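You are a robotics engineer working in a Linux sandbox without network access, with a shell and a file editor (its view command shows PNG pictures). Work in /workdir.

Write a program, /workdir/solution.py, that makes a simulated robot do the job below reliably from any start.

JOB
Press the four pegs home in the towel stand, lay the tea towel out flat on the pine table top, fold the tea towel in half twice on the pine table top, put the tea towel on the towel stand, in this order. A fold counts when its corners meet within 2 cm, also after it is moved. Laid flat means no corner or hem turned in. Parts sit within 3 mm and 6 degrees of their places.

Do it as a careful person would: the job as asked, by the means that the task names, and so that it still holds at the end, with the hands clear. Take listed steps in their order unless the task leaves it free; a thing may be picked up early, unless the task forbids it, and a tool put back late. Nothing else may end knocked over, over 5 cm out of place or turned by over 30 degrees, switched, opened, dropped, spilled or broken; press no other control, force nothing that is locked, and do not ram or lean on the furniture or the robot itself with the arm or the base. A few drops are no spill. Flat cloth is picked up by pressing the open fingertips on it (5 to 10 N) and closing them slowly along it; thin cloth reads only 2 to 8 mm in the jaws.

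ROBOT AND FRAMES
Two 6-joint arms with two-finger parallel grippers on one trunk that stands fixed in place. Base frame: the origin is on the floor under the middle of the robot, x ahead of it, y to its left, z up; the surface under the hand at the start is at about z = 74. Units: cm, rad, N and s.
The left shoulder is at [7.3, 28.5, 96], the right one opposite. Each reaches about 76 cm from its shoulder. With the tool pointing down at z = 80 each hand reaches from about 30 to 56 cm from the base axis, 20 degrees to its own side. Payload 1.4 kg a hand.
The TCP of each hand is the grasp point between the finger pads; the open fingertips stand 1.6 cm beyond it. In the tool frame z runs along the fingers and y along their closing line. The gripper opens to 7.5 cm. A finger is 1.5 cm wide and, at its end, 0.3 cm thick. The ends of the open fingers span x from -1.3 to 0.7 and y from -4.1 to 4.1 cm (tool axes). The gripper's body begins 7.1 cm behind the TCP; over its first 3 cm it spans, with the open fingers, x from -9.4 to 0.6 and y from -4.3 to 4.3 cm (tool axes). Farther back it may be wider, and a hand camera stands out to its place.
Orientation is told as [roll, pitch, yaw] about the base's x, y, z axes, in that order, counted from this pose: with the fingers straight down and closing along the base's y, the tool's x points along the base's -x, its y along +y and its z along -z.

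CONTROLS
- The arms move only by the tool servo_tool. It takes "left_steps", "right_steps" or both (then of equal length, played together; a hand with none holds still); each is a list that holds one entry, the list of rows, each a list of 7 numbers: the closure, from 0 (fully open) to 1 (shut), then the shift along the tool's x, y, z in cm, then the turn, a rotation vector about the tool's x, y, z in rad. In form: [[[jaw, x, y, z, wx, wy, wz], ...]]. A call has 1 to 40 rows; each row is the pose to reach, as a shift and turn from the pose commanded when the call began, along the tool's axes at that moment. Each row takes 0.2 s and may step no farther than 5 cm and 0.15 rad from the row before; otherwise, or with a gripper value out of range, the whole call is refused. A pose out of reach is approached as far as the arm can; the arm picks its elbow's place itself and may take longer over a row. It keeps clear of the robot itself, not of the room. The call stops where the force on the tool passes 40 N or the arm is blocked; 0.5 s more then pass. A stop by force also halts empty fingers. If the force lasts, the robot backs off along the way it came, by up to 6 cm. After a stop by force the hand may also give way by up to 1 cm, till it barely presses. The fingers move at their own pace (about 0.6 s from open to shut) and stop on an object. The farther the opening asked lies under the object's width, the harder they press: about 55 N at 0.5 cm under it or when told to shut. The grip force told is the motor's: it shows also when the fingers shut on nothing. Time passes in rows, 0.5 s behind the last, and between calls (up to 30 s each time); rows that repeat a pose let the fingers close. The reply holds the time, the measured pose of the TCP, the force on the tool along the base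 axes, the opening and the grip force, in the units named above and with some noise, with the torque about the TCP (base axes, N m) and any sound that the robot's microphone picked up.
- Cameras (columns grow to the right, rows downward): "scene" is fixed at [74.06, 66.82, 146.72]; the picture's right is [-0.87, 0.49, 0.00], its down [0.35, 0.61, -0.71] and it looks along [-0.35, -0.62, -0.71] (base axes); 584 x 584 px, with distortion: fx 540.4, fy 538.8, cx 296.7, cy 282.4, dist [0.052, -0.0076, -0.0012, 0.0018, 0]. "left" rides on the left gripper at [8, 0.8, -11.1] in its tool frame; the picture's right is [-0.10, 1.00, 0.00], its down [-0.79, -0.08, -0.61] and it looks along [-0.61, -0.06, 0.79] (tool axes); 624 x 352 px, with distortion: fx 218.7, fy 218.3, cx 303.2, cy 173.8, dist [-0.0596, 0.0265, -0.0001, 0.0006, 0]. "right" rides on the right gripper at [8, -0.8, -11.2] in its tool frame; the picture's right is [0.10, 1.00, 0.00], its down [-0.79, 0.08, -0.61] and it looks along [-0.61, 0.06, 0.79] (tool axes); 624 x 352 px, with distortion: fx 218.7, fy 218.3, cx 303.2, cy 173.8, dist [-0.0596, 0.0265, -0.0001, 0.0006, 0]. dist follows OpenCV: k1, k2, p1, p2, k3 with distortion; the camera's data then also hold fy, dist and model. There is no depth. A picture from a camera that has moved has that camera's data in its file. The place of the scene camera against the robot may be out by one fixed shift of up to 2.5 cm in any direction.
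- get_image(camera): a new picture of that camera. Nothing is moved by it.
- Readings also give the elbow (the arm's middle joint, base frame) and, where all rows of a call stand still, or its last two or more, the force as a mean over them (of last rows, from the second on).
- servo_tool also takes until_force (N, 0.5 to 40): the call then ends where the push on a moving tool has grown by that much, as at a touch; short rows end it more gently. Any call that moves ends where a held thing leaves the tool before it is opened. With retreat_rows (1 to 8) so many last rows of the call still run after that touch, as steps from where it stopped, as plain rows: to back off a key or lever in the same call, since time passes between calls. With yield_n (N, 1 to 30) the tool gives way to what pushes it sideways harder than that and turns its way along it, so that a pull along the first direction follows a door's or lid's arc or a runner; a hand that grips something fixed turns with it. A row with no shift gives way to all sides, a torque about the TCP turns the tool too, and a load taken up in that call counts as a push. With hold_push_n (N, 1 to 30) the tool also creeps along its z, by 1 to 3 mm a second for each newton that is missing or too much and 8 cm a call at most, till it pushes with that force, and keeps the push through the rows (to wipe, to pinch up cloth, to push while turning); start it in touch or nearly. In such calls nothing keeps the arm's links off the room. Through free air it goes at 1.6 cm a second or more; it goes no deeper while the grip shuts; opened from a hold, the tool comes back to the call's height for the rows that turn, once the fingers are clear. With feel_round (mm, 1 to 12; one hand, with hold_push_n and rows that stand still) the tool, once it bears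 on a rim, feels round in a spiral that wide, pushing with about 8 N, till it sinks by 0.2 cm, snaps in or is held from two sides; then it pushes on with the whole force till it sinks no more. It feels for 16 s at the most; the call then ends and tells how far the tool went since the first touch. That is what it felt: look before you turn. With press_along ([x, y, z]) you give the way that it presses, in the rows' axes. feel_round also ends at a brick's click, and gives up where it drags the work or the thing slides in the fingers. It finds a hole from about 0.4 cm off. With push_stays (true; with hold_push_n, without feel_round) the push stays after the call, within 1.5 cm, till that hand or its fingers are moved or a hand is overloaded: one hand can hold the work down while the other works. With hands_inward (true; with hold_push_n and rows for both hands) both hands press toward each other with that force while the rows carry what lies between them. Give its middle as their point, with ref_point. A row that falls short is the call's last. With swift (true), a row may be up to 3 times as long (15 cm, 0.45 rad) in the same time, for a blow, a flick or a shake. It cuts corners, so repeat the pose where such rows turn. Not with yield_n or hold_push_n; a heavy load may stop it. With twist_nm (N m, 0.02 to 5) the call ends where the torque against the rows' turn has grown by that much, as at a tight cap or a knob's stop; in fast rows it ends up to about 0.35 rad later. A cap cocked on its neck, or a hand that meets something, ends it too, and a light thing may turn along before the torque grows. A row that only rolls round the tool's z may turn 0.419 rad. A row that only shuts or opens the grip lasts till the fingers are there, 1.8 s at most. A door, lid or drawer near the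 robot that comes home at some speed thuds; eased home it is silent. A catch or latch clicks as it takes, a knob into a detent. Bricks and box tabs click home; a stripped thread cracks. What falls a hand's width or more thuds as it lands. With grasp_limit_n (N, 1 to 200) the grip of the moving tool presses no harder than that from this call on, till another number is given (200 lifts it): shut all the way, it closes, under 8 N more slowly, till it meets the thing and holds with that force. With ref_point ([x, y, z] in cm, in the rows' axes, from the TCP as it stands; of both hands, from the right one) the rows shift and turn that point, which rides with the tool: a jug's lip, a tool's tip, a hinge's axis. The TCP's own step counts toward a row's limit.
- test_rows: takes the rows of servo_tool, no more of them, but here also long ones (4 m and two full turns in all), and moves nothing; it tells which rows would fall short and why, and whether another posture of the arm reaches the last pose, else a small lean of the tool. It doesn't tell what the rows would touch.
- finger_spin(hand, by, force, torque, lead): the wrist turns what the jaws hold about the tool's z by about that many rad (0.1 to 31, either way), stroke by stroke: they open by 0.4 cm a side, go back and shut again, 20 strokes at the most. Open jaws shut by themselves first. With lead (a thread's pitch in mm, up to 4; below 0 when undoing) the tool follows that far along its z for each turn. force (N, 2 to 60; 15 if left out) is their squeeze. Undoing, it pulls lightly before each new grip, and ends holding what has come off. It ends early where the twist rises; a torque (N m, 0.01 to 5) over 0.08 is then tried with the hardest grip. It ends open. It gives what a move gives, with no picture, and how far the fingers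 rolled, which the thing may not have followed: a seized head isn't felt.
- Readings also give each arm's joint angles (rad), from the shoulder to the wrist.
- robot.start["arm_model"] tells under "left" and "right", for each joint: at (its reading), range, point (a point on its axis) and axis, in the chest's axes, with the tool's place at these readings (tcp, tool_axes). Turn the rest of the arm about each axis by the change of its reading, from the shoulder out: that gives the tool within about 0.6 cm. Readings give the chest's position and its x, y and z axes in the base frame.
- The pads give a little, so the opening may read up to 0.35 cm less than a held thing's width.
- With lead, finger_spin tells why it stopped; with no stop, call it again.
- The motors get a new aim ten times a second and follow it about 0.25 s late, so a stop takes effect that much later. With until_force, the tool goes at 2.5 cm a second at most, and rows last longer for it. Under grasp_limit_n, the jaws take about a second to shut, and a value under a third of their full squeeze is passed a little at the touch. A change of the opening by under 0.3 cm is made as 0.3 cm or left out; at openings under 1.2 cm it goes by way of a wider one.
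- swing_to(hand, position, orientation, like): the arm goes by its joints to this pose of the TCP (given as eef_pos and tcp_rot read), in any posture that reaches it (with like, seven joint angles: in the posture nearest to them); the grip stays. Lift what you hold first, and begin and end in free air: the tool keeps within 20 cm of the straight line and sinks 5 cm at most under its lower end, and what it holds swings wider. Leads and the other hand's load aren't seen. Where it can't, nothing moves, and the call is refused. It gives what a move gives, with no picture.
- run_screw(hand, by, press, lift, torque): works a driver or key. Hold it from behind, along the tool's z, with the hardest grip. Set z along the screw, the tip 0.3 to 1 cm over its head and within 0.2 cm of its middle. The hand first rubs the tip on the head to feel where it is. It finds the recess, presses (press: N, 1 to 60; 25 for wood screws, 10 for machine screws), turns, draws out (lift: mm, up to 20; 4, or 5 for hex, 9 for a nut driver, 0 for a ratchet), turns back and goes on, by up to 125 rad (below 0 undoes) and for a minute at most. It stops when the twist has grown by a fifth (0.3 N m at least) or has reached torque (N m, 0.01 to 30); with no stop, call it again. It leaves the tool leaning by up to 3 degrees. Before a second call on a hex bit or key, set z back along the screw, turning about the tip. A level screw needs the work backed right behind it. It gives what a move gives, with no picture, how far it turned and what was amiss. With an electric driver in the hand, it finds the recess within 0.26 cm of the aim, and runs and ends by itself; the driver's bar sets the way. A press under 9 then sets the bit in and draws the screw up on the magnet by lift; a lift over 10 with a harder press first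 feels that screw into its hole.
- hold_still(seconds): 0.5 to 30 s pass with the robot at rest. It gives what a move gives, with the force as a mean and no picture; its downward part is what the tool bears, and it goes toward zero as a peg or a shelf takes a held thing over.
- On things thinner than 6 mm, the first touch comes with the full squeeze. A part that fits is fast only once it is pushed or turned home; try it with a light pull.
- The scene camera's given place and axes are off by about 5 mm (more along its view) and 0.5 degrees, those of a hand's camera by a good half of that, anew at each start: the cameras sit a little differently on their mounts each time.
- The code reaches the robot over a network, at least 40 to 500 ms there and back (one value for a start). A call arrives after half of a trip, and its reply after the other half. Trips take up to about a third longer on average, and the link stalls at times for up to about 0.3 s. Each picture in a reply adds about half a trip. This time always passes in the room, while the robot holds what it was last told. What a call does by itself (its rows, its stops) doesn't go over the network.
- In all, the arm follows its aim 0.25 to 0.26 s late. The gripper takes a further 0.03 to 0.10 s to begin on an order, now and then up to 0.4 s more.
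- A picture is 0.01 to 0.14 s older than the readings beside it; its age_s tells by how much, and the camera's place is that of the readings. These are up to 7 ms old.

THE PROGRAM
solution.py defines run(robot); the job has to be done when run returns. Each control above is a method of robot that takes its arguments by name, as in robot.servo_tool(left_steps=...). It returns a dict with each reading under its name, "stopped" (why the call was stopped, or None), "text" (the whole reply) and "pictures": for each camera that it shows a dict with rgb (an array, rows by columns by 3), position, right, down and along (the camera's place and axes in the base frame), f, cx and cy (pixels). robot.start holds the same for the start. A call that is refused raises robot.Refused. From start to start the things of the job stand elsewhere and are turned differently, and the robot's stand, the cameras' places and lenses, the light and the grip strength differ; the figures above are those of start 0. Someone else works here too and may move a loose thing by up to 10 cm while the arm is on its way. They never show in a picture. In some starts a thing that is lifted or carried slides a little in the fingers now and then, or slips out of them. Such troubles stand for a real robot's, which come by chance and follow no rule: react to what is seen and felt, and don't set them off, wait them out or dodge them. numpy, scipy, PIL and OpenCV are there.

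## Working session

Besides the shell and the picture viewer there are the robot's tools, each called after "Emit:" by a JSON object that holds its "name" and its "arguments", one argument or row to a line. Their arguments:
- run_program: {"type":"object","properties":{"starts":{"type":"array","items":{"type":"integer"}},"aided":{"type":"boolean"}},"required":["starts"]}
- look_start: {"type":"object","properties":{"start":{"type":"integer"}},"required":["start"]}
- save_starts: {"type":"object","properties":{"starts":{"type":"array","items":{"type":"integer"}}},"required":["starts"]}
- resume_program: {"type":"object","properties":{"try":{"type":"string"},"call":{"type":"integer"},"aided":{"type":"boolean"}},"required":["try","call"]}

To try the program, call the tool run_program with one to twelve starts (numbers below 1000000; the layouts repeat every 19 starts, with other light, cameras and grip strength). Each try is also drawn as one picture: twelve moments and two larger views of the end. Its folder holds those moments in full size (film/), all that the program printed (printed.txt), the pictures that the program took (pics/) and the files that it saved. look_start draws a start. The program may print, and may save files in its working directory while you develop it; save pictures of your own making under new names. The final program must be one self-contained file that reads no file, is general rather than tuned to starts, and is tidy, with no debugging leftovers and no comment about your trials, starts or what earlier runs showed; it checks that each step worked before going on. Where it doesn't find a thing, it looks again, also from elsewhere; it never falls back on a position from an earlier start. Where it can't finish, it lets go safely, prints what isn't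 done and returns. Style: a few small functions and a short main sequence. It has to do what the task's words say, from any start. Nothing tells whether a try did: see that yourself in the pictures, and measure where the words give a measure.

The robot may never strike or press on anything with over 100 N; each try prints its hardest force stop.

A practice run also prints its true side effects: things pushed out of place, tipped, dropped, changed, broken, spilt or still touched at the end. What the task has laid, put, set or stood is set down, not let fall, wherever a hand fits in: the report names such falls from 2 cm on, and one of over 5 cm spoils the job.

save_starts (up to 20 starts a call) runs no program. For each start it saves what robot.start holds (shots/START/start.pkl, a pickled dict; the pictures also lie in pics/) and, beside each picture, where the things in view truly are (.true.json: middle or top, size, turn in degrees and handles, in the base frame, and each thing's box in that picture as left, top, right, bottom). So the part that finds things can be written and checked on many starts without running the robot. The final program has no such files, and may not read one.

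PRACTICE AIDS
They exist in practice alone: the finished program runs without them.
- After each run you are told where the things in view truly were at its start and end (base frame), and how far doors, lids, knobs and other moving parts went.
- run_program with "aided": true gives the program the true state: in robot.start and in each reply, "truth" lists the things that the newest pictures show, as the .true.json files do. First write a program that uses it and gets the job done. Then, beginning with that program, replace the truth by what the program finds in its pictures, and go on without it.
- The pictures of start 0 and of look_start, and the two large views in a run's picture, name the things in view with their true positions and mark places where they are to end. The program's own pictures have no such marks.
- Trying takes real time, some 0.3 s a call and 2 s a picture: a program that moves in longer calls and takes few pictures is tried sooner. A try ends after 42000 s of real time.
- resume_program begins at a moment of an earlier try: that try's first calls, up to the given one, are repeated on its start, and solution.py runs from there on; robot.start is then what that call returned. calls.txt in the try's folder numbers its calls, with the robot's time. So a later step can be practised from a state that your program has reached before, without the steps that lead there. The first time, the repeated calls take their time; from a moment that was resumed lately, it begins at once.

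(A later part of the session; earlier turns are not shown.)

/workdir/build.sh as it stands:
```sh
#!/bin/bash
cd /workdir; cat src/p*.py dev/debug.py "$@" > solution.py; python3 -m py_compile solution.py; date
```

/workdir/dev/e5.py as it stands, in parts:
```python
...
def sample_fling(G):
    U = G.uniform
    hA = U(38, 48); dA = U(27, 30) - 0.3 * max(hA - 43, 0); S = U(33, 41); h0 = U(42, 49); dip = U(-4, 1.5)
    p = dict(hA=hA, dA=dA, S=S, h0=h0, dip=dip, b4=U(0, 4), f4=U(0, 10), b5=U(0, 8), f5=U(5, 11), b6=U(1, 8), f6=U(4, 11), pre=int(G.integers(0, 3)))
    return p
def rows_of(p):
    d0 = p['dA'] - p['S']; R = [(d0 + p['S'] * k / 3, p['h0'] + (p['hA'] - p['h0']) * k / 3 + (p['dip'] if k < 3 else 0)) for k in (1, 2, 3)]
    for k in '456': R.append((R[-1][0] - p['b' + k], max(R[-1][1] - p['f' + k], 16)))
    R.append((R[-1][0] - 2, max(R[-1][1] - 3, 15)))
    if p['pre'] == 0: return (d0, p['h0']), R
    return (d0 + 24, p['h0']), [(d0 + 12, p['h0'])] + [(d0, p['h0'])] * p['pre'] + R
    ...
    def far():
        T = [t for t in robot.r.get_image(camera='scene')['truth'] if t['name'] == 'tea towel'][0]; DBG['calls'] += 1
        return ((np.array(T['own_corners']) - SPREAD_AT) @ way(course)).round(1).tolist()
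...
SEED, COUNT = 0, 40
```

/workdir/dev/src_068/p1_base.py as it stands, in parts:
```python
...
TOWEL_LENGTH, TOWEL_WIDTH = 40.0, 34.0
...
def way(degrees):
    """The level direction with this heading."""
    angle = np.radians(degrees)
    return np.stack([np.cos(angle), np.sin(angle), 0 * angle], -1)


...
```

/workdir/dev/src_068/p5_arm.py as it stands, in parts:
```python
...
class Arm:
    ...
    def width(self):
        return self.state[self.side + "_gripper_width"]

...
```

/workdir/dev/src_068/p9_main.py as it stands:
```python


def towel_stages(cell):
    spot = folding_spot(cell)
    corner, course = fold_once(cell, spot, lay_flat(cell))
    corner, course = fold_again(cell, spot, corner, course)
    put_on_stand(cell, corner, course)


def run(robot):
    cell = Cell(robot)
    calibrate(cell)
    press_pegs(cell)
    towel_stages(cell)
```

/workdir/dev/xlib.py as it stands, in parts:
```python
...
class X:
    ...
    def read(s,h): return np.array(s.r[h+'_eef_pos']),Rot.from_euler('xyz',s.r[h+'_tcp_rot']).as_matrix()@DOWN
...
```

```bash
cd /workdir; cat src/p5_arm.py src/p6_cell.py src/p9_main.py
```

```text
# ---------------------------------------------------------------- the arms

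FINGER, OPENING = 1.6, 7.5
STIFFNESS = 1900.0, 7800.0, 7800.0


class Arm:
    """One arm. A pose is a pair of the TCP's place and the tool's axes, corrected for the wrist's measured twist."""

    def __init__(self, robot, side):
        self.robot, self.side, self.state = robot, side, robot.start
        self.root = at(robot.start["arm_model"][side]["point"][0], robot.start["chest position"][2])
        self.twist, self.jaw = np.zeros(3), float(self.width() < 7)
        self.command, self.sounds = self.reading(), ""

    def width(self):
        return self.state[self.side + "_gripper_width"]

    def reading(self):
        turn = Rotation.from_euler("xyz", self.state[self.side + "_tcp_rot"]).as_matrix() @ DOWN
        return np.array(self.state[self.side + "_eef_pos"], float), turn

    def joints(self, point, turn):
        """For a pose: the places of shoulder, wrist and hub, and the axes of the two joints between the last two."""
        hub = point - 16.55 * turn[:, 2] - 4.4 * turn[:, 0]
        out = unit(at(hub - self.root, 0))
        across = np.cross(UP, out)
        down = unit(turn[:, 2] - across * (turn[:, 2] @ across))
        return self.root + 2 * out, hub - 7.4 * down, hub, across, np.cross(across, down)

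    def reaches(self, point, turn, margin=1.5):
        point, turn = self.as_read(point, turn)
        shoulder, wrist, hub, across, back = self.joints(point, turn)
        span, out = min(norm(wrist - shoulder), 51.5), np.cross(across, UP)
        forearm = np.arctan2((wrist - shoulder)[2], (wrist - shoulder) @ out) - np.arccos((span - 62 / span) / 50.4)
        pitch = np.arctan2((hub - wrist) @ out, (wrist - hub)[2])
        return span < 51.45 - margin and forearm - pitch < 0.17 and back @ turn[:, 0] > np.cos(2.0)

    def error(self, point, turn, twist):
        """What takes a pose as read to the true one if the wrist's joints are off by twist.

        The readings are right in place, though not in angle, for fingers that point straight down ahead."""
        def bend(point, turn):
            _, wrist, hub, across, back = self.joints(point, turn)
            return motion(wrist, twist[1] * across) @ motion(hub, twist[0] * back + twist[2] * turn[:, 2])

        ahead, error = self.root + [35, 0, -15], bend(point, turn)
        error[:3, 3] += ahead - moved(bend(ahead, DOWN), ahead, DOWN)[0]
        return error

    def as_true(self, point, turn):
        return moved(self.error(point, turn, self.twist), point, turn)

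    def as_read(self, point, turn):
        pose = point, turn
        for _ in range(2):
            pose = moved(np.linalg.inv(self.error(*pose, self.twist)), point, turn)
        return pose

    def pose(self):
        return self.as_true(*self.reading())

    def tip(self):
        point, turn = self.pose()
        return point + FINGER * turn[:, 2]

    def goal(self):
        return self.as_true(*self.command)

    def outward(self, point, tilt):
        """The pose at point whose fingers lean away from the shoulder by tilt."""
        facing = heading(np.asarray(point) - self.root)
        return np.array(point, float), lean(facing, tilt) @ hand(facing)

    def least_tilt(self, point, least=5):
        return next((t for t in range(least, 60, 2) if self.reaches(*self.outward(point, t))), 60)

    def placed(self, tip, turn, towards=None, margins=(2.5, 1.0)):
        """The pose with the fingertips at tip, turned so but leaning as much as the reach asks for."""
        towards = heading(tip - self.root) if towards is None else towards
        for margin, tilt in itertools.product(margins, sorted(range(-30, 70, 2), key=abs)):
            if self.reaches(*tip_at(tip, lean(towards, tilt) @ turn), margin):
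                return tip_at(tip, lean(towards, tilt) @ turn)
        return tip_at(tip, turn)

    def can_take(self, *poses):
        """Whether the arm gets through these poses without meeting the robot."""
        rows = copy.copy(self).rows(poses, [])
        return "would fall short" not in self.robot.test_rows(**{self.side + "_steps": rows})["text"]

    def pressing(self, point, turn, force):
        """The pose to command so that the soft joints press straight down with force at this pose."""
        shoulder, wrist = self.joints(point, turn)[:2]
        pose = point, turn
        for pivot, stiffness in zip((wrist, self.state[self.side + "_elbow"], shoulder), STIFFNESS):
            pose = moved(motion(pivot, np.cross(point - pivot, -force * UP) / stiffness), *pose)
        return pose

    def rows(self, poses, jaws):
        (origin, axes), rows = self.command, []
        for k, pose in enumerate(poses):
            point, turn = self.command = self.as_read(*pose)
            self.jaw = jaws[k] if k < len(jaws) else self.jaw
            rows.append([self.jaw, *(axes.T @ (point - origin)), *rotvec(axes.T @ turn)])
        return [rows]

    def move(self, *poses, **options):
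        move({self: poses}, **options)

    def grip(self, jaw):
        self.move(self.goal(), jaw=jaw)

    def shift(self, vector, **options):
        point, turn = self.goal()
        self.move((point + vector, turn), **options)

    def anchor(self):
        """In free air: makes the commanded pose known again."""
        point, turn = self.command = self.reading()
        angles = Rotation.from_matrix(turn @ DOWN).as_euler("xyz")
        self.state = self.robot.swing_to(hand=self.side, position=list(point), orientation=list(angles),
                                         like=self.state[self.side + "_joint angles"])

    def look(self):
        view = View(self.robot.get_image(camera=self.side)["pictures"][self.side])
        point, turn = self.reading()
        parts = [itertools.product((-9, -0.2), (-5.3, 5.3), (-7, -10))]
        for side in (-1, 1):
            inner = side * self.width() / 2
            parts.append([*itertools.product((-1.3, 0.8), (inner, inner + side * 0.4), [1.8]),
                          *itertools.product((-4, 0.8), (inner, inner + side * 2.6), [-6]),
                          *itertools.product((-9, 0.5), (inner - side * 2, inner + side * 2.6), [-7.5])])
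        for part in parts:
            view.hide(point + np.array(list(part)) @ turn.T)
        return view.corrected(self.error(point, turn, self.twist))


def play(paths, jaws=None, **options):
    """Runs one row for each pose of each arm's path, with the jaws listed for it. Gives the rows left, and why."""
    count = max(map(len, paths.values()))
    for first in range(0, count, 40):
        steps = {arm.side + "_steps": arm.rows(path[first:first + 40], (jaws or {}).get(arm, [])[first:])
                 for arm, path in paths.items()}
        reply = next(iter(paths)).robot.servo_tool(**steps, **options)
        for arm in paths:
            arm.state = reply
            arm.sounds += reply.get("heard") or ""
        why = reply["stopped"] or next((f"{key}: {reply[key]}" for key in reply if "out of reach" in key), None)
        if why:
            for arm in paths:
                arm.command = arm.reading()
            row = re.search(r"row (\d+)", why)
            return max(count - first - int(row[1] if row else 1), 1), why
    return 0, None


def tip_at(tip, turn):
    return tip - FINGER * turn[:, 2], turn


def between(first, last, share):
    return first[0] + share * (last[0] - first[0]), first[1] @ rot(share * rotvec(first[1].T @ last[1]))


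def move(stations, jaw=None, step=4.0, rest=1, patience=3):
    """Takes the arms together through their lists of poses, in straight lines; goes on after a harmless stop."""
    paths = {arm: [arm.goal()] for arm in stations}
    for poses in zip(*stations.values()):
        legs = [(path[-1], pose) for path, pose in zip(paths.values(), poses)]
        count = 1 + int(max(max(norm(b[0] - a[0]) / step, norm(rotvec(a[1].T @ b[1])) / 0.13) for a, b in legs))
        for path, leg in zip(paths.values(), legs):
            path += [between(*leg, (i + 1) / count) for i in range(count)]
    left, why = play({arm: path[1:] + path[-1:] * rest for arm, path in paths.items()},
                     None if jaw is None else {arm: [jaw] for arm in paths})
    if why and max(norm(arm.goal()[0] - path[-1][0]) for arm, path in paths.items()) + 2 * ("reach" not in why) > 1:
        patience -= 1 if "reach" in why or "left the tool" in why else 2
        if patience < 0:
            raise Trouble(why)
        move({arm: path[-max(left - rest, 1):] for arm, path in paths.items()}, None, step + 0.1, rest, patience)


def together(*stations, **options):
    """Moves the arms through stations that each give a pose for every arm."""
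    move({arm: [station[arm] for station in stations] for arm in stations[0]}, **options)


# ---------------------------------------------------------------- the workplace

class Cell:
    """Both arms, the scene camera and what is known of the stand."""

    def __init__(self, robot):
        self.robot, self.left, self.right = robot, Arm(robot, "left"), Arm(robot, "right")
        self.scene_error, self.stand = (np.eye(4), np.zeros(3)), None

    def scene(self):
        return View(self.robot.get_image(camera="scene")["pictures"]["scene"]).corrected(*self.scene_error)

    def park(self, *arms, jaw=None):
        move({arm: [arm.outward(at([29, 0.85 * arm.root[1]], 99), 10)] for arm in arms}, jaw)

    def make_way(self, arm):
        """Takes an arm out to its side, so that the other one can work in the middle."""
        arm.move(arm.outward(at([32, 1.3 * arm.root[1]], 96), 5))

    def stand_views(self):
        yield self.scene()
        for place, tilt in (([30, 26, 104], 20), ([36, 42, 106], 25), ([38, 14, 102], 20)):
            self.left.move(self.left.outward(place, tilt))
            yield self.left.look()

    def locate_stand(self):
        for view in self.stand_views():
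            self.stand = find_stand(view)
            if self.stand is not None:
                return self.stand
        raise Trouble("the stand is not to be seen")


def sight_holes(view, tilt):
    board = fit_board(view, tilt)
    guesses = [] if board is None else on_board(board[None], square([0, 0, 0], HOLE_HALF, 0))[0]
    holes = [find_hole(view, guess, 1.6, least=0.25) for guess in guesses]
    return np.array([hole for hole in holes if hole is not None]).reshape(-1, 3)


def solve_mounts(stand, sightings):
    """Fits the stand, a twist for each of the three cameras and a shift for each picture to the holes seen."""
    def misses(values):
        holes = square(values[:3], HOLE_HALF, BOARD)
        twists, shifts = values[3:12].reshape(3, 3), values[12:].reshape(-1, 3)
        errors = [twists / [[0.008], [0.07], [0.07]]]
        for (camera, error, view, seen), shift in zip(sightings, shifts):
            nearest = holes[norm(seen[:, None] - square(stand, HOLE_HALF, BOARD)).argmin(1)]
            errors += [(view.corrected(error(twists[camera]), shift).project(nearest) - view.project(seen)) / 0.5,
                       shift / (0.3 if camera else 1.5)]
        return np.concatenate([np.ravel(error) for error in errors])

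    result = least_squares(misses, np.r_[stand, np.zeros(9 + 3 * len(sightings))], loss="soft_l1", x_scale="jac")
    log('shifts', result.x[15:])
    return result.x[:3], result.x[3:12].reshape(3, 3), result.x[12:15], result.cost


def calibrate(cell):
    """Measures from the stand's holes how the scene camera and the wrists truly sit."""
    left, right = cell.left, cell.right
    for veer in (0, -14, 14):
        cell.park(left, right, jaw=1.0)
        stand, sightings = cell.locate_stand(), []
        for arm, place, tilt in ((right, [35, stand[1] - 32, 100], 32), (right, [42, stand[1] - 29, 94], 42),
                                 (left, [30, stand[1] - 9, 101], 17), (left, [35, stand[1] + 10, 97], 20)):
            if arm is left:
                cell.park(right)
            facing = heading(at(stand, 0) - place) + veer
            arm.move((np.array(place), lean(facing, tilt) @ hand(facing)))
            view = arm.look()
            sightings.append((1 + (arm is right), partial(arm.error, *arm.reading()), view, sight_holes(view, 8)))
        cell.park(left)
        view = cell.scene()
        sightings.insert(0, (0, partial(motion, view.eye), view, sight_holes(view, 0)))
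        stand, twists, shift, cost = solve_mounts(stand, sightings)
        counts = [len(sighting[3]) for sighting in sightings]
        log("calibration", stand, np.degrees(twists), shift, cost, counts, truth('towel stand')[:1] and truth('towel stand')[0]['centre'])
        if cost < 45 and min(sum(counts[1:3]), sum(counts[3:])) >= 5:
            cell.stand, cell.scene_error = stand, (motion(view.eye, twists[0]), shift)
            left.twist, right.twist = twists[1:]
            return
    raise Trouble("the cameras could not be matched to the stand")


def log(*a):
    pass


def towel_stages(cell):
    spot = folding_spot(cell)
    lift_towel(cell, lay_flat(cell))
    corner, course = fold_once(cell, spot)
    corner, course = fold_again(cell, spot, corner, course)
    put_on_stand(cell, spot, corner, course)


def run(robot):
    cell = Cell(robot)
    calibrate(cell)
    press_pegs(cell)
    towel_stages(cell)
```

```bash
cd /workdir; cat src/p7_pegs.py; cat dev/debug.py dev/spy.py dev/e5.py dev/fl.py dev/dj.py
```

```text
# ---------------------------------------------------------------- the pegs

GRIP_HEIGHT = 4.0
TRAY_FLOOR = TABLE + 0.4
RELAY = np.array([40.0, -4.0, TABLE])


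def holds_peg(arm):
    return 1.4 < arm.width() < 2.1


def over_peg(arm, foot, height, tilt):
    """The pose that puts the middle of the pads on the upright through foot, so high above it."""
    point, turn = arm.outward(foot + height * UP, tilt)
    return point + 0.6 * turn[:, 0], turn


def take_standing_peg(arm, foot, tilt):
    """Grips an upright peg. Gives where its foot is in the tool's axes."""
    for height, spread in ((11.5, 2.2), (8.0, 1.0)):
        arm.move(over_peg(arm, foot, height, tilt), jaw=0.5)
        foot = find_standing_peg(arm.look(), foot, spread)
        if foot is None:
            raise Trouble("the peg is no longer where it was")
    arm.move(over_peg(arm, foot, GRIP_HEIGHT, tilt), step=2)
    arm.grip(1.0)
    point, turn = arm.pose()
    arm.drop = (turn.T @ (foot - point)) * [1, 0, 1]
    return arm.drop


def carrying(arm, drop, foot, tilt):
    """The pose that brings the held peg's foot, at drop in the tool's axes, to this place."""
    if not holds_peg(arm):
        raise Trouble("the peg is not in the fingers")
    turn = arm.outward(foot, tilt)[1]
    return foot - turn @ drop, turn


def stand_peg(arm, drop, tilt):
    """Stands the held peg between the two hands."""
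    arm.move(carrying(arm, drop, RELAY + 3 * UP, tilt))
    arm.look(); log("carried", arm.width(), pegs_near(arm))
    arm.move(carrying(arm, drop, RELAY - 0.7 * UP, tilt), step=1)
    arm.grip(0.5)
    arm.shift(8 * UP, step=2)


def peg_in_tray(arm):
    for place in ([41, -24], [41, -35], [45, -29], [42, -15]):
        arm.move(arm.outward(at(place, 92), -4), jaw=0.5)
        foot = find_standing_peg(arm.look(), at(place, TRAY_FLOOR), np.array([7.5, 10]), count=12000, least=0.62)
        if foot is not None:
            return foot
    raise Trouble("no peg is to be seen")


def peg_at_relay(cell):
    cell.right.move(over_peg(cell.right, RELAY, 14, 5), jaw=0.5)
    foot = find_standing_peg(cell.right.look(), RELAY, 4.0, count=8000, least=0.5)
    cell.park(cell.right)
    return foot


def fetch_peg(cell):
    """The right hand brings a peg from the tray to the left one. Gives its foot."""
    right = cell.right
    foot = peg_in_tray(right)
    drop = take_standing_peg(right, foot, 5)
    right.shift(7 * UP, step=2)
    right.move((at(RELAY, right.goal()[0][2]), right.outward(RELAY, 5)[1]))
    stand_peg(right, drop, 5)
    foot = find_standing_peg(right.look(), RELAY, 2.0)
    cell.park(right)
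    if foot is None:
        raise Trouble("the peg did not stay upright")
    return foot


def held_foot(arm, drop):
    point, turn = arm.pose()
    return point + turn @ drop


def touch_down(arm, point, turn):
    """Comes down on point always by the same way, so that friction and play in the joints leave the same error."""
    out, aside = unit(at(point - arm.root, 0)), turn[:, 1]
    arm.move((at(arm.goal()[0], point[2] + 2.4), turn), (point + 2.6 * UP - 1.5 * out + 1.3 * aside, turn),
             (point + 1.3 * UP, turn), (point + 0.6 * UP, turn), (point - 0.1 * UP, turn),
             arm.pressing(point - 0.3 * UP, turn, 3.0), step=1.6)


def press_home(arm, turn, level):
    """Tries the peg with a light push and, if it sinks under level, presses until it snaps. Tells whether it is in."""
    start, arm.sounds = arm.pose()[0], ""
    for force in (13, 22, 31):
        with contextlib.suppress(Trouble):
            arm.move(arm.pressing(start - 0.5 * UP, turn, force), step=2.5, rest=2, patience=0)
        z = arm.pose()[0][2]
        arm.move(arm.pressing(at(start, level - 0.8), turn, 1.0), step=3)
        log("press", force, z - level, arm.pose()[0][2] - level)
        if "snap" in arm.sounds or arm.pose()[0][2] > level - 0.35:
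            break
    return "snap" in arm.sounds or arm.pose()[0][2] < level - 0.35


def work_peg_in(arm, drop, hole, tilt):
    """Sets the held peg a little beyond the hole, sees the miss, and corrects it until the peg goes home."""
    point, turn = carrying(arm, drop, hole + 0.9 * unit(at(hole - arm.root, 0)), tilt)
    level, first, aims = 0, hole, []
    for _ in range(10):
        touch_down(arm, point, turn)
        foot, height = held_foot(arm, drop), arm.pose()[0][2]
        miss = find_miss(arm.look(), foot, at(hole, foot[2]))
        level, hole = max(level, height), foot + miss
        log("peck", miss, 'foot', foot - first, 'hole', hole - first, 'land', arm.pose()[0] - point, arm.width(), pegs_near(arm))
        if not holds_peg(arm) or norm((hole - first)[:2]) > 1.3:
            break
        if (height < level - 0.15 or norm(miss) < 0.22) and press_home(arm, turn, level):
            return True
        aims.append(point + miss)
        point = np.mean(aims[-3:], axis=0)
    return False


def insert_peg(cell, foot, hole):
    arm = cell.left
    tilt = arm.least_tilt(hole + (GRIP_HEIGHT + 2.5) * UP, 10)
    drop = take_standing_peg(arm, foot, tilt)
    arm.shift(4 * UP, step=2)
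    point, turn = arm.pose()
    drop = turn.T @ (find_foot(arm.look(), held_foot(arm, drop)) - point)
    log("held", drop, tilt, pegs_near(arm))
    out = unit(at(hole - arm.root, 0))
    above = carrying(arm, drop, hole + 5.5 * UP - (tilt - 10) / 12 * out, tilt)
    arm.move((at(arm.goal()[0], above[0][2]), arm.goal()[1]), above)
    hole = find_hole(arm.look(), hole, 2.5)
    if hole is not None:
        arm.move(carrying(arm, drop, hole + 2.5 * UP, tilt))
        hole = find_hole(arm.look(), hole, 1.2)
    if hole is None or not work_peg_in(arm, drop, hole, tilt):
        arm.move((at(arm.goal()[0], above[0][2]), arm.goal()[1]), carrying(arm, drop, RELAY + 7 * UP, tilt))
        stand_peg(arm, drop, tilt)
        raise Trouble("the peg did not go into its hole")
    log('home', held_foot(arm, drop) - hole)
    arm.grip(0.5)
    arm.move((arm.goal()[0] + 3 * UP - out, above[1]), above, step=2)
    arm.look(); log('DONE', pegs_near(arm))
    cell.park(arm)


def stand_back(cell):
    """Puts down what the hands hold, raises them and takes them out of the way."""
    for arm in (cell.left, cell.right):
        with contextlib.suppress(Trouble, cell.robot.Refused):
            point, turn = arm.pose()
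            arm.move((at(point, max(point[2], TABLE + 14)), turn), jaw=None if holds_peg(arm) else 0.5, step=2)
            if holds_peg(arm):
                stand_peg(arm, arm.drop, 5 if arm is cell.right else 20)
            cell.park(arm)


def press_pegs(cell):
    empty, failures = list(np.argsort(norm(square(cell.stand, HOLE_HALF, BOARD) - cell.left.root))), 0
    while empty:
        try:
            foot = (peg_at_relay(cell) if failures else None)
            foot = fetch_peg(cell) if foot is None else foot
            insert_peg(cell, foot, square(cell.locate_stand(), HOLE_HALF, BOARD)[empty[-1]])
            empty.pop()
        except Trouble as trouble:
            log('RETRY', trouble)
            failures += 1
            stand_back(cell)
            if failures > 4:
                raise


# ---- dev wrapper
import pickle, time, traceback
np.set_printoptions(precision=2, suppress=True, linewidth=200)
DBG = dict(n=0, clock=0, truth=None, fits=[], views=[], calls=0)
LOG = open('log.txt', 'w')
def truth(name):
    return [t for t in DBG['truth'] or [] if t['name'] == name and 'centre' in t]
def log(*a):
    print(f"{DBG['clock']:6.1f} c{DBG['calls']} p{DBG['n']}", *[round(float(x), 2) if isinstance(x, (float, np.floating)) else (x.round(2).tolist() if isinstance(x, np.ndarray) else x) for x in a], file=LOG, flush=True)
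def note(view, outline, merit, x):
    DBG['fits'].append((DBG['n'], view.project(outline), float(merit), np.array(x)))
class Spy:
    def __init__(s, robot): s.r = robot; s.start = robot.start; s.Refused = robot.Refused; DBG['truth'] = robot.start.get('truth')
    def __getattr__(s, name):
        def f(**kw):
            r = getattr(s.r, name)(**kw); DBG['clock'] = r.get('clock', DBG['clock']); DBG['calls'] += 1
            if name == 'get_image': DBG['truth'] = r.get('truth')
            w = [r.get(h + '_gripper_width') for h in ('left', 'right')]; o = DBG.get('w', w); DBG['w'] = [b if a is None else a for a, b in zip(w, o)]
            if any(a is not None and b is not None and 0.05 < b < 0.9 and a < 0.9 and abs(a - b) > 0.025 for a, b in zip(w, o)): log('  width', o, w, r.get('left_finger_force'), r.get('right_finger_force'))
            if r.get('heard') or r.get('stopped'): log('  !!', name, r.get('heard'), r.get('stopped'))
            for k in r:
                if 'out of reach' in k: log('  !!', k, r[k])
            return r
        return f
def _spy_view(f):
    def g(self, *a, **k):
        v = f(self, *a, **k); DBG['n'] += 1
        d = dict(v.__dict__); d['rgb'] = v.rgb.astype(np.uint8); d['truth'] = DBG['truth']; d['clock'] = DBG['clock']
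        if isinstance(self, Arm): d['pose'] = self.pose(); d['width'] = self.width(); d['q'] = self.state[self.side + '_joint angles']; d['read'] = self.reading()
        pickle.dump(d, open(f"v{DBG['n']:03d}_{getattr(self, 'side', 'scene')}.pkl", 'wb'))
        return v
    return g
Arm.look = _spy_view(Arm.look); Cell.scene = _spy_view(Cell.scene)
_run = run
def run(robot):
    t = time.time()
    try:
        (experiment if 'experiment' in globals() else _run)(Spy(robot))
    except Exception:
        log(traceback.format_exc()); print(traceback.format_exc().splitlines()[-1][:150])
    pickle.dump(DBG['fits'], open('fits.pk', 'wb')); print('real s', int(time.time() - t))
def pegs_near(arm):
    P = truth('pine peg')
    if not P: return ''
    p, R = arm.pose(); t = min(P, key=lambda t: norm(t['centre'] - p)); c = np.array(t['centre']); S = truth('towel stand'); d = ''
    if S:
        H = square([*S[0]['centre'][:2], S[0]['yaw']], HOLE_HALF, BOARD); d = H[norm(H - c).argmin()] - c; d = d[:2].round(2).tolist() if norm(d[:2]) < 3 else ''
    return f"[true {t['centre']} tilt {t['tilt']} inhand {(R.T @ (c - p)).round(1).tolist()} tohole {d}]"


# ---- cloth diagnostics
import json
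OUT = open('data.jsonl', 'w')
def rec(kind, **k):
    print(json.dumps(dict(kind=kind, n=DBG['n'], c=DBG['calls']) | {a: (np.round(b, 2).tolist() if isinstance(b, (np.ndarray, float, list)) else b) for a, b in k.items()}), file=OUT, flush=True)
def towel():
    T = truth('tea towel'); return T[0] if T else None
def rel(c, o, t): return (np.array(c) - o) @ np.array([way(t), way(t + 90), UP]).T
def spread(c): return norm(c[:, None] - c).max()
def peek():
    DBG['cell'].scene(); T = towel()
    if T is None: DBG['cell'].left.look(); T = towel()
    return T
def wrap(name, after):
    f = globals()[name]
    def g(*a, **k):
        r = f(*a, **k)
        try: after(r, *a, **k)
        except Exception: log('spy failed', name, traceback.format_exc().splitlines()[-1])
        return r
    globals()[name] = g
_init = Cell.__init__
def _keep(self, robot): _init(self, robot); DBG['cell'] = self
Cell.__init__ = _keep
def _corner(r, view, guess, inward, spread=4):
    T = towel(); c = np.array(T['own_corners']); near = [i for i in range(4) if norm(c[i] - guess) < 8]; P = c[near] if near else np.array(T['corners'])[[norm(np.array(T['corners']) - guess).argmin()]]
    rec('corner', which=''.join('ABCD'[i] for i in near) or 'K', inward=round(float(inward)), found=None if r is None else r[:2], true=rel(P, at(guess if r is None else r, 74), inward))
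wrap('find_corner', _corner)
def _held(kind, arms):
    T = peek(); c = np.array(T['own_corners'])
    for a in arms:
        a.look(); q = (c - a.tip()) @ a.pose()[1]; rec(kind, side=a.side, w=a.width(), jaws=q[norm(q) < 7], **DBG['before'])
wrap('pinch', lambda r, arm, *a: _held('pinch', [arm]))
_scoop = scoop
def scoop(arm, lip, inward, side):
    c = np.array((towel() or peek())['own_corners']); q = rel(c, lip, inward)
    try:
        r = _scoop(arm, lip, inward, side)
    finally:
        DBG['before'] = dict(at=q[norm(q) < 6], lean=round(float(np.degrees(np.arccos(-arm.goal()[1][2, 2]))))); _held('face', [arm])
    rec('reach', r=rel(r, lip, inward)[:2]); return r
_pat = iron_corner
def iron_corner(arm, corner, inward, facing):
    c0 = np.array(peek()['own_corners']); _pat(arm, corner, inward, facing); arm.look(); T = towel() or peek(); c = np.array(T['own_corners'])
    if norm(c[0] - c[1]) > 15: rec('iron1', AD=rel(c[0], c[3], inward + 45), BC=rel(c[1], c[2], inward + 45), top=T['top_z'] - 74, rimz=np.array(T['corners'])[:, 2] - 74)
    else: rec('iron2', at=rel(c, c[2], inward), w0=float(spread(c0)), w1=float(spread(c)), top=T['top_z'] - 74)
def _laid(r, cell, tips, course):
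    T = peek(); c = np.array(T['own_corners'])
    if norm(c[0] - c[1]) > 15: rec('fold1', AD=rel(c[0], c[3], course), BC=rel(c[1], c[2], course), D=c[3] - [0, 0, 74], course=float(course))
    else: rec('fold2', miss=rel(c, c[1:3].mean(0), course), worst=float(spread(c)), S=c[1:3].mean(0) - [0, 0, 74], course=float(course), rim=np.array(T['corners'])[:, :2])
wrap('lay_onto', _laid)
def _flat(r, corners, area):
    T = peek(); c = np.array(T['own_corners']); rec('flat', ok=bool(r), seen=norm(corners - np.roll(corners, -1, 0)), area=area / 1360, open=T['lies_open'], top=T['top_z'] - 74, sides=norm(c - np.roll(c, -1, 0)), z=c[:, 2] - 74)
wrap('lies_flat', _flat)
wrap('folding_spot', lambda r, cell: rec('spot', spot=r, stand=cell.stand))
wrap('find_edge', lambda r, view: rec('edge', x=r and float(r)))
wrap('find_tray', lambda r, view: rec('tray', off=None if r is None else r.mean(0) - truth('peg tray')[0]['centre']))
def _end(r, cell, *a):
    T = peek(); c = np.array(T['own_corners']); rec('end', miss=rel(c, c.mean(0), cell.stand[2]), worst=float(spread(c)), centre=np.array(T['centre']) - at(cell.stand, BOARD), open=T['lies_open'])
wrap('put_on_stand', _end)
_close = close_slowly
def close_slowly(arm, pose):
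    arm.look(); T = towel() or peek(); c = np.array(T['own_corners']); R = arm.pose()[1]; q = rel(c, arm.tip(), heading(-R[:, 0]))
    DBG['before'] = dict(at=q[norm(q) < 5], roll=round(float(np.degrees(np.arcsin(R[2, 1]))), 1), tilt=round(float(np.degrees(np.arcsin(R[2, 0])))), open=arm.width())
    _close(arm, pose)
_let = let_go
def let_go(cell, *arms):
    for a in arms:
        a.look(); T = towel() or peek(); c = np.array(T['own_corners']); R = a.pose()[1]; t = heading(R[:, 2]); near = [i for i in range(4) if norm(c[i] - a.tip()) < 6]
        rec('release', side=a.side, which=''.join('ABCD'[i] for i in near), jaws=((c - a.tip()) @ R)[near], at=rel(c[near], at(a.tip(), 74), t), h=float(a.tip()[2] - 74), miss=rel(a.tip(), DBG.get('tips', {}).get(a, a.tip()), t), t=round(float(t)), lean=round(float(np.degrees(np.arccos(-R[2, 2])))))
    together({arm: arm.goal() for arm in arms}, jaw=0.72); arms[0].look(); c1 = np.array((towel() or peek())['own_corners'])
    _let(cell, *arms); c2 = np.array(peek()['own_corners']); rec('flop', opened=c1 - c, backed=c2 - c1)
_slide = slide
def slide(arm, start, vector, *a):
    c0 = np.array((towel() or peek())['own_corners']); _slide(arm, start, vector, *a); arm.look(); c = np.array((towel() or peek())['own_corners'])
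    rec('slide', asked=vector[:2], went=c - c0)
_settle = settle
def settle(tips, *a, **k): DBG['tips'] = tips; _settle(tips, *a, **k)
import json
OUT = open('fl.jsonl', 'w')
def sample_fling(G):
    U = G.uniform
    hA = U(38, 48); dA = U(27, 30) - 0.3 * max(hA - 43, 0); S = U(33, 41); h0 = U(42, 49); dip = U(-4, 1.5)
    p = dict(hA=hA, dA=dA, S=S, h0=h0, dip=dip, b4=U(0, 4), f4=U(0, 10), b5=U(0, 8), f5=U(5, 11), b6=U(1, 8), f6=U(4, 11), pre=int(G.integers(0, 3)))
    return p
def rows_of(p):
    d0 = p['dA'] - p['S']; R = [(d0 + p['S'] * k / 3, p['h0'] + (p['hA'] - p['h0']) * k / 3 + (p['dip'] if k < 3 else 0)) for k in (1, 2, 3)]
    for k in '456': R.append((R[-1][0] - p['b' + k], max(R[-1][1] - p['f' + k], 16)))
    R.append((R[-1][0] - 2, max(R[-1][1] - 3, 15)))
    if p['pre'] == 0: return (d0, p['h0']), R
    return (d0 + 24, p['h0']), [(d0 + 12, p['h0'])] + [(d0, p['h0'])] * p['pre'] + R
def experiment(robot):
    cell = Cell(robot); calibrate(cell); G = np.random.default_rng(int(cell.stand[1] * 1000) + SEED)
    take_near_corners(cell, locate_towel(cell)[0])
    left, right, course = cell.left, cell.right, SPREAD_COURSE
    half = (TOWEL_WIDTH / 2 - 1.2) * way(course + 90)
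    def held(ahead, height, forward=None):
        if forward is None:
            forward = min(np.interp(ahead, [-10, 28], [58, 88]), np.interp(height, [20, 33, 41], [55, 80, 90]))
        middle, side = SPREAD_AT + ahead * way(course) + height * UP, 12 + 23 * min(height / 20, 1)
        turns = (lean(course, forward) @ lean(course - 90, tilt) @ hand(course - 90) for tilt in (side, 0))
        return {arm: arm.placed(middle + sign * half, turn, course, [1.0]) for arm, sign, turn in zip((left, right), (1, -1), turns)}
    def low(ahead, height, tilt):
        middle = SPREAD_AT + ahead * way(course) + height * UP
        return {arm: arm.placed(middle + sign * half, lean(course - sign * 45, tilt) @ hand(course - 90 - sign * 45)) for arm, sign in ((left, 1), (right, -1))}
    def far():
        T = [t for t in robot.r.get_image(camera='scene')['truth'] if t['name'] == 'tea towel'][0]; DBG['calls'] += 1
        return ((np.array(T['own_corners']) - SPREAD_AT) @ way(course)).round(1).tolist()
    for k in range(COUNT):
        p = sample_fling(G); first, R = rows_of(p)
        together(held(3, 20, 20), held(0, 44), held(*first), step=3.5, rest=8)
        check_held(left, right)
        swing = [held(*q) for q in R]; keep = left.command, right.command
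        try: n, why = play({arm: [s[arm] for s in swing] for arm in (left, right)}, swift=True)
        except robot.Refused as e: left.command, right.command = keep; log('refused', str(e)[:100]); continue
        a = far()
        together(held(min(R[-1][0], 14), min(R[-1][1], 19), 45), low(min(R[-1][0], 7), 12, 29), low(2.5, 6, 19), low(0, 1.5, 15), step=3)
        print(json.dumps(dict(p=p, k=k, why=why, thrown=a, laid=far())), file=OUT, flush=True)
SEED, COUNT = 0, 40
import json,glob,sys,numpy as np
np.set_printoptions(precision=2,suppress=True,linewidth=200)
L=[]
for f in sorted(glob.glob(f'/workdir/runs/{sys.argv[1]}*/fl.jsonl')):
    l=[json.loads(x) for x in open(f)]; L+=l
    print(f.split('/')[-2],''.join('!' if j['why'] else '.' if min(j['laid'][2:])>36.9 else 'c' if j['laid'][3]>36.9 else 'd' if j['laid'][2]>36.9 else 'X' for j in l))
print(set((j['why'] or '')[:90] for j in L))
L=[j for j in L if not j['why']]; K=[k for k in L[0]['p'] if np.std([j['p'][k] for j in L])>1e-6]
X=np.array([[j['p'][k] for k in K] for j in L]); Z=(X-X.mean(0))/X.std(0)
print('        ',' '.join(f'{k:>5}' for k in K))
for name,y in (('thrownC',[j['thrown'][2] for j in L]),('thrownD',[j['thrown'][3] for j in L]),('flat',[10.*(min(j['laid'][2:])>36.9) for j in L])):
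    w=np.linalg.lstsq(np.c_[Z,np.ones(len(Z))],np.array(y),rcond=None)[0]; print(f'{name:8}',' '.join(f'{x:5.1f}' for x in w),'sd',np.std(y).round(1),'res',np.std(y-np.c_[Z,np.ones(len(Z))]@w).round(1))
T=np.array([j['thrown'][2:] for j in L]).ravel(); F=np.array([j['laid'][2:] for j in L]).ravel()
for lo in range(30,58,3):
    m=(T>=lo)&(T<lo+3)
    if m.any(): print(lo,m.sum(),(F[m]>36.9).mean().round(2),np.percentile(F[m],[10,50,90]))
# dj.py RUN [kinds] [from n]: compact data.jsonl
import sys,glob,json
kinds=sys.argv[2].split(',') if len(sys.argv)>2 and sys.argv[2]!='all' else None; n0=int(sys.argv[3]) if len(sys.argv)>3 else 0
for d in sorted(glob.glob('/workdir/runs/'+sys.argv[1]+('*' if '_' not in sys.argv[1] else '')),key=lambda x:int(x.split('start')[-1])):
    try: L=[json.loads(l) for l in open(d+'/data.jsonl')]
    except Exception: continue
    def f(v):
        if isinstance(v,list): return '['+' '.join(map(f,v))+']'
        return '%.1f'%v if isinstance(v,float) and abs(v)>=1 or isinstance(v,float) and v==round(v,1) else ('%.2f'%v if isinstance(v,float) else str(v))
    def g(v): return '['+' '.join(map(g,v))+']' if isinstance(v,list) else ('%.1f'%v if isinstance(v,float) else str(v))
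    for j in L:
        if (kinds is None or j['kind'] in kinds) and j['n']>=n0:
            print(d.split('start')[-1],j['kind'],f"n{j['n']} c{j['c']}",' '.join(k+' '+(g(v) if isinstance(v,list) else f(v)) for k,v in j.items() if k not in('kind','n','c')))
```

```bash
cd /workdir; python3 - <<'E'
s=open('dev/e5.py').read()
s=s.replace("""    hA = U(38, 48); dA = U(27, 30) - 0.3 * max(hA - 43, 0); S = U(33, 41); h0 = U(42, 49); dip = U(-4, 1.5)
    p = dict(hA=hA, dA=dA, S=S, h0=h0, dip=dip, b4=U(0, 4), f4=U(0, 10), b5=U(0, 8), f5=U(5, 11), b6=U(1, 8), f6=U(4, 11), pre=int(G.integers(0, 3)))""",
"""    p = dict(hA=U(41, 43), dA=U(28.3, 29.5), S=U(36, 38), h0=U(44, 45.5), dip=U(-4, -3), b4=U(0, 1), f4=U(4, 6), b5=U(2, 4), f5=U(7, 9), b6=U(5.5, 7.5), f6=U(7, 9), pre=int(G.integers(1, 3)), slack=U(1.2, 2.4))""")
s=s.replace("""        p = sample_fling(G); first, R = rows_of(p)
""","""        p = sample_fling(G); first, R = rows_of(p); half = (TOWEL_WIDTH / 2 - p['slack']) * way(course + 90)
""")
s=s.replace("""        a = far()
""","""        a = far(); half = (TOWEL_WIDTH / 2 - 1.3) * way(course + 90)
""")
s=s.replace("laid=far()))","laid=far(), w=[left.width(), right.width()]))")
s=s.replace("SEED, COUNT = 0, 40","SEED, COUNT = 1, 12")
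open('dev/e6.py','w').write(s)
E
./build.sh dev/e6.py
```

```text
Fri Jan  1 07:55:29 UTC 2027
```

Emit:
{"name": "run_program", "arguments": {
  "starts": [0,1,2,3,4,5],
  "aided": true
}}

```text
start 0: the program ran to its end; ended at 235 s after 99 calls; force stops 0; side effects: tea towel is still touched; picture: runs/087_start0/film.png
truly, at the start (base frame, cm): towel stand middle [47.8, 27.0, 74.8], turned -93.0 degrees; pine peg middle [35.9, -19.9, 77.4], turned -88.0 degrees; pine peg middle [36.2, -25.0, 77.4], turned -88.0 degrees; pine peg middle [36.4, -30.2, 77.4], turned -88.0 degrees; pine peg middle [36.6, -35.4, 77.4], turned -88.0 degrees; tea towel middle [58.4, -30.1, 75.2], its own corners [[44.1, -16.2, 74.1], [46.0, -40.5, 74.1], [71.2, -42.8, 74.1], [70.9, -19.5, 74.1]], 48% lying open; pine table top top [69.5, 40.0, 74.0], turned -90.0 degrees; towel stand top [47.8, 27.0, 75.7], turned -93.0 degrees; peg tray middle [36.3, -27.6, 74.6], turned -88.0 degrees
truly, at the end (base frame, cm): towel stand middle [47.8, 27.0, 74.8], turned -93.0 degrees; pine peg middle [32.7, -21.2, 75.9], turned -73.0 degrees; pine peg middle [32.9, -26.2, 75.9], turned -75.0 degrees; pine peg middle [33.2, -31.4, 75.9], turned -75.0 degrees; pine peg middle [36.6, -35.4, 77.4], turned -87.0 degrees; tea towel middle [64.5, -14.2, 74.2], its own corners [[42.8, -2.7, 76.7], [49.4, -34.2, 76.6], [87.5, -26.1, 74.1], [79.3, 6.9, 74.1]], 100% lying open; pine table top top [69.5, 40.0, 74.0], turned -90.0 degrees; towel stand top [47.8, 27.0, 75.7], turned -93.0 degrees; peg tray middle [36.3, -27.6, 74.6], turned -88.0 degrees
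real s 881

start 1: the program ran to its end; ended at 233 s after 94 calls; force stops 0; side effects: tea towel is still touched; picture: runs/087_start1/film.png
truly, at the start (base frame, cm): towel stand middle [51.6, 34.0, 74.8], turned -111.0 degrees; pine peg middle [37.6, -23.8, 77.4], turned -94.0 degrees; pine peg middle [37.2, -29.0, 77.4], turned -94.0 degrees; pine peg middle [36.9, -34.2, 77.4], turned -94.0 degrees; pine peg middle [36.5, -39.4, 77.4], turned -94.0 degrees; tea towel middle [58.4, -30.1, 75.2], its own corners [[44.1, -16.2, 74.1], [46.0, -40.5, 74.1], [71.2, -42.8, 74.1], [70.9, -19.5, 74.1]], 48% lying open; pine table top top [69.5, 40.0, 74.0], turned -90.0 degrees; towel stand top [51.6, 34.0, 75.7], turned -111.0 degrees; peg tray middle [37.1, -31.6, 74.6], turned -94.0 degrees
truly, at the end (base frame, cm): towel stand middle [51.6, 34.0, 74.8], turned -111.0 degrees; pine peg middle [34.2, -24.8, 75.9], turned -79.0 degrees; pine peg middle [33.9, -29.8, 75.9], turned -81.0 degrees; pine peg middle [36.9, -34.2, 77.4], turned -94.0 degrees; pine peg middle [36.5, -39.4, 77.4], turned -94.0 degrees; tea towel middle [65.9, -14.9, 74.2], its own corners [[43.4, -2.4, 76.6], [49.5, -33.9, 76.8], [88.1, -28.1, 74.1], [82.0, 5.1, 74.1]], 100% lying open; pine table top top [69.5, 40.0, 74.0], turned -90.0 degrees; towel stand top [51.6, 34.0, 75.7], turned -111.0 degrees; peg tray middle [37.1, -31.6, 74.6], turned -94.0 degrees
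real s 844

start 2: the program ran to its end; ended at 236 s after 97 calls; force stops 0; side effects: tea towel is still touched; picture: runs/087_start2/film.png
truly, at the start (base frame, cm): towel stand middle [49.7, 41.4, 74.8], turned -82.0 degrees; pine peg middle [37.3, -19.6, 77.4], turned -95.0 degrees; pine peg middle [36.9, -24.8, 77.4], turned -95.0 degrees; pine peg middle [36.5, -30.0, 77.4], turned -95.0 degrees; pine peg middle [36.0, -35.2, 77.4], turned -95.0 degrees; tea towel middle [58.4, -30.1, 75.2], its own corners [[44.1, -16.2, 74.1], [46.0, -40.5, 74.1], [71.2, -42.8, 74.1], [70.9, -19.5, 74.1]], 48% lying open; pine table top top [69.5, 40.0, 74.0], turned -90.0 degrees; towel stand top [49.7, 41.4, 75.7], turned -82.0 degrees; peg tray middle [36.7, -27.4, 74.6], turned -95.0 degrees
truly, at the end (base frame, cm): towel stand middle [49.7, 41.4, 74.8], turned -82.0 degrees; pine peg middle [33.9, -20.3, 75.9], turned -83.0 degrees; pine peg middle [33.5, -25.7, 75.9], turned -79.0 degrees; pine peg middle [33.1, -30.7, 75.9], turned -83.0 degrees; pine peg middle [32.9, -37.2, 75.9], turned 118.0 degrees; tea towel middle [65.4, -15.1, 74.2], its own corners [[42.9, -2.6, 76.5], [49.5, -34.1, 76.8], [87.4, -28.6, 74.1], [81.5, 4.8, 74.1]], 100% lying open; pine table top top [69.5, 40.0, 74.0], turned -90.0 degrees; towel stand top [49.7, 41.4, 75.7], turned -82.0 degrees; peg tray middle [36.7, -27.4, 74.6], turned -95.0 degrees
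real s 817

start 3: the program ran to its end; ended at 217 s after 93 calls; force stops 0; side effects: tea towel is still touched; picture: runs/087_start3/film.png
truly, at the start (base frame, cm): towel stand middle [51.1, 34.1, 74.8], turned -65.0 degrees; pine peg middle [35.9, -23.3, 77.4], turned -89.0 degrees; pine peg middle [36.0, -28.5, 77.4], turned -89.0 degrees; pine peg middle [36.1, -33.7, 77.4], turned -89.0 degrees; pine peg middle [36.2, -38.9, 77.4], turned -89.0 degrees; tea towel middle [58.4, -30.0, 75.2], its own corners [[44.1, -16.1, 74.1], [46.0, -40.4, 74.1], [71.2, -42.7, 74.1], [70.9, -19.5, 74.1]], 48% lying open; pine table top top [69.5, 40.0, 74.0], turned -90.0 degrees; towel stand top [51.1, 34.1, 75.7], turned -65.0 degrees; peg tray middle [36.1, -31.1, 74.6], turned -89.0 degrees
truly, at the end (base frame, cm): towel stand middle [51.1, 34.1, 74.8], turned -65.0 degrees; pine peg middle [32.6, -24.3, 75.9], turned -78.0 degrees; pine peg middle [32.7, -29.5, 75.9], turned -78.0 degrees; pine peg middle [36.1, -33.7, 77.4], turned -89.0 degrees; pine peg middle [36.2, -38.9, 77.4], turned -89.0 degrees; tea towel middle [65.0, -16.0, 74.2], its own corners [[42.8, -3.4, 76.9], [49.2, -34.1, 76.6], [87.3, -29.1, 74.1], [80.7, 4.3, 74.1]], 100% lying open; pine table top top [69.5, 40.0, 74.0], turned -90.0 degrees; towel stand top [51.1, 34.1, 75.7], turned -65.0 degrees; peg tray middle [36.1, -31.1, 74.6], turned -89.0 degrees
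real s 814

start 4: the program ran to its end; ended at 227 s after 93 calls; force stops 0; side effects: tea towel is still touched; picture: runs/087_start4/film.png
truly, at the start (base frame, cm): towel stand middle [52.1, 24.2, 74.8], turned -116.0 degrees; pine peg middle [36.4, -20.9, 77.4], turned -86.0 degrees; pine peg middle [36.8, -26.1, 77.4], turned -86.0 degrees; pine peg middle [37.2, -31.3, 77.4], turned -86.0 degrees; pine peg middle [37.5, -36.5, 77.4], turned -86.0 degrees; tea towel middle [58.4, -30.1, 75.2], its own corners [[44.1, -16.2, 74.1], [46.0, -40.5, 74.1], [71.2, -42.8, 74.1], [70.9, -19.5, 74.1]], 48% lying open; pine table top top [69.5, 40.0, 74.0], turned -90.0 degrees; towel stand top [52.1, 24.2, 75.7], turned -116.0 degrees; peg tray middle [37.0, -28.7, 74.6], turned -86.0 degrees
truly, at the end (base frame, cm): towel stand middle [52.1, 24.2, 74.8], turned -116.0 degrees; pine peg middle [33.1, -21.5, 75.9], turned -86.0 degrees; pine peg middle [33.7, -27.9, 75.9], turned -120.0 degrees; pine peg middle [33.9, -32.0, 75.9], turned -84.0 degrees; pine peg middle [34.2, -35.7, 75.9], turned -98.0 degrees; tea towel middle [65.5, -15.3, 74.2], its own corners [[43.4, -2.5, 76.8], [49.6, -34.3, 76.6], [88.1, -27.9, 74.1], [80.9, 5.3, 74.1]], 100% lying open; pine table top top [69.5, 40.0, 74.0], turned -90.0 degrees; towel stand top [52.1, 24.2, 75.7], turned -116.0 degrees; peg tray middle [37.0, -28.7, 74.6], turned -86.0 degrees
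real s 835

start 5: the program ran to its end; ended at 221 s after 94 calls; force stops 0; side effects: tea towel is still touched; picture: runs/087_start5/film.png
truly, at the start (base frame, cm): towel stand middle [49.5, 34.2, 74.8], turned -69.0 degrees; pine peg middle [38.3, -23.5, 77.4], turned -93.0 degrees; pine peg middle [38.0, -28.7, 77.4], turned -93.0 degrees; pine peg middle [37.7, -33.9, 77.4], turned -93.0 degrees; pine peg middle [37.4, -39.1, 77.4], turned -93.0 degrees; tea towel middle [58.4, -30.1, 75.2], its own corners [[44.1, -16.2, 74.1], [46.0, -40.5, 74.1], [71.2, -42.8, 74.1], [70.9, -19.5, 74.1]], 48% lying open; pine table top top [69.5, 40.0, 74.0], turned -90.0 degrees; towel stand top [49.5, 34.2, 75.7], turned -69.0 degrees; peg tray middle [37.8, -31.3, 74.6], turned -93.0 degrees
truly, at the end (base frame, cm): towel stand middle [49.5, 34.2, 74.8], turned -69.0 degrees; pine peg middle [34.9, -24.4, 75.9], turned -80.0 degrees; pine peg middle [34.7, -28.0, 75.9], turned -95.0 degrees; pine peg middle [37.7, -33.9, 77.4], turned -93.0 degrees; pine peg middle [37.4, -39.1, 77.4], turned -93.0 degrees; tea towel middle [64.8, -16.0, 74.2], its own corners [[43.0, -2.7, 76.9], [49.4, -33.9, 75.4], [87.0, -29.2, 74.1], [80.6, 4.2, 74.1]], 100% lying open; pine table top top [69.5, 40.0, 74.0], turned -90.0 degrees; towel stand top [49.5, 34.2, 75.7], turned -69.0 degrees; peg tray middle [37.8, -31.3, 74.6], turned -93.0 degrees
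real s 829
```

```bash
cd /workdir; python3 dev/fl.py 087; grep -h -E "width|!!|Trouble" runs/087*/log.txt | head -30
```

```text
087_start0 ............
087_start1 ...c........
087_start2 ............
087_start3 ...c........
087_start4 ............
087_start5 ....c.......
{''}
            hA    dA     S    h0   dip    b4    f4    b5    f5    b6    f6   pre slack
thrownC   -0.8   0.6   0.0  -0.1  -0.2  -0.4   0.9  -1.0   0.5  -0.7   1.0   0.1   0.3  40.9 sd 2.3 res 1.0
thrownD   -0.7   0.5  -0.1  -0.0  -0.1  -0.5   0.7  -0.9   0.5  -0.7   1.0   0.1   0.3  41.7 sd 2.1 res 1.0
flat      -0.5   0.1  -0.2   0.1  -0.4   0.3   0.4  -0.3   0.3  -0.4   0.4  -0.2   0.1   9.6 sd 2.0 res 1.7
33 1 0.0 [35.5 35.5 35.5]
36 24 0.92 [37.2 37.6 38.7]
39 57 1.0 [38.1  38.8  39.24]
42 56 1.0 [38.25 39.05 39.95]
45 6 1.0 [38.95 39.2  39.4 ]
  43.4 c25 p9   width [0.0, 0.18] [0.0, 0.15] 34.3 50.9
  79.7 c38 p10   width [0.15, 0.15] [0.15, 0.12] 50.7 50.9
```

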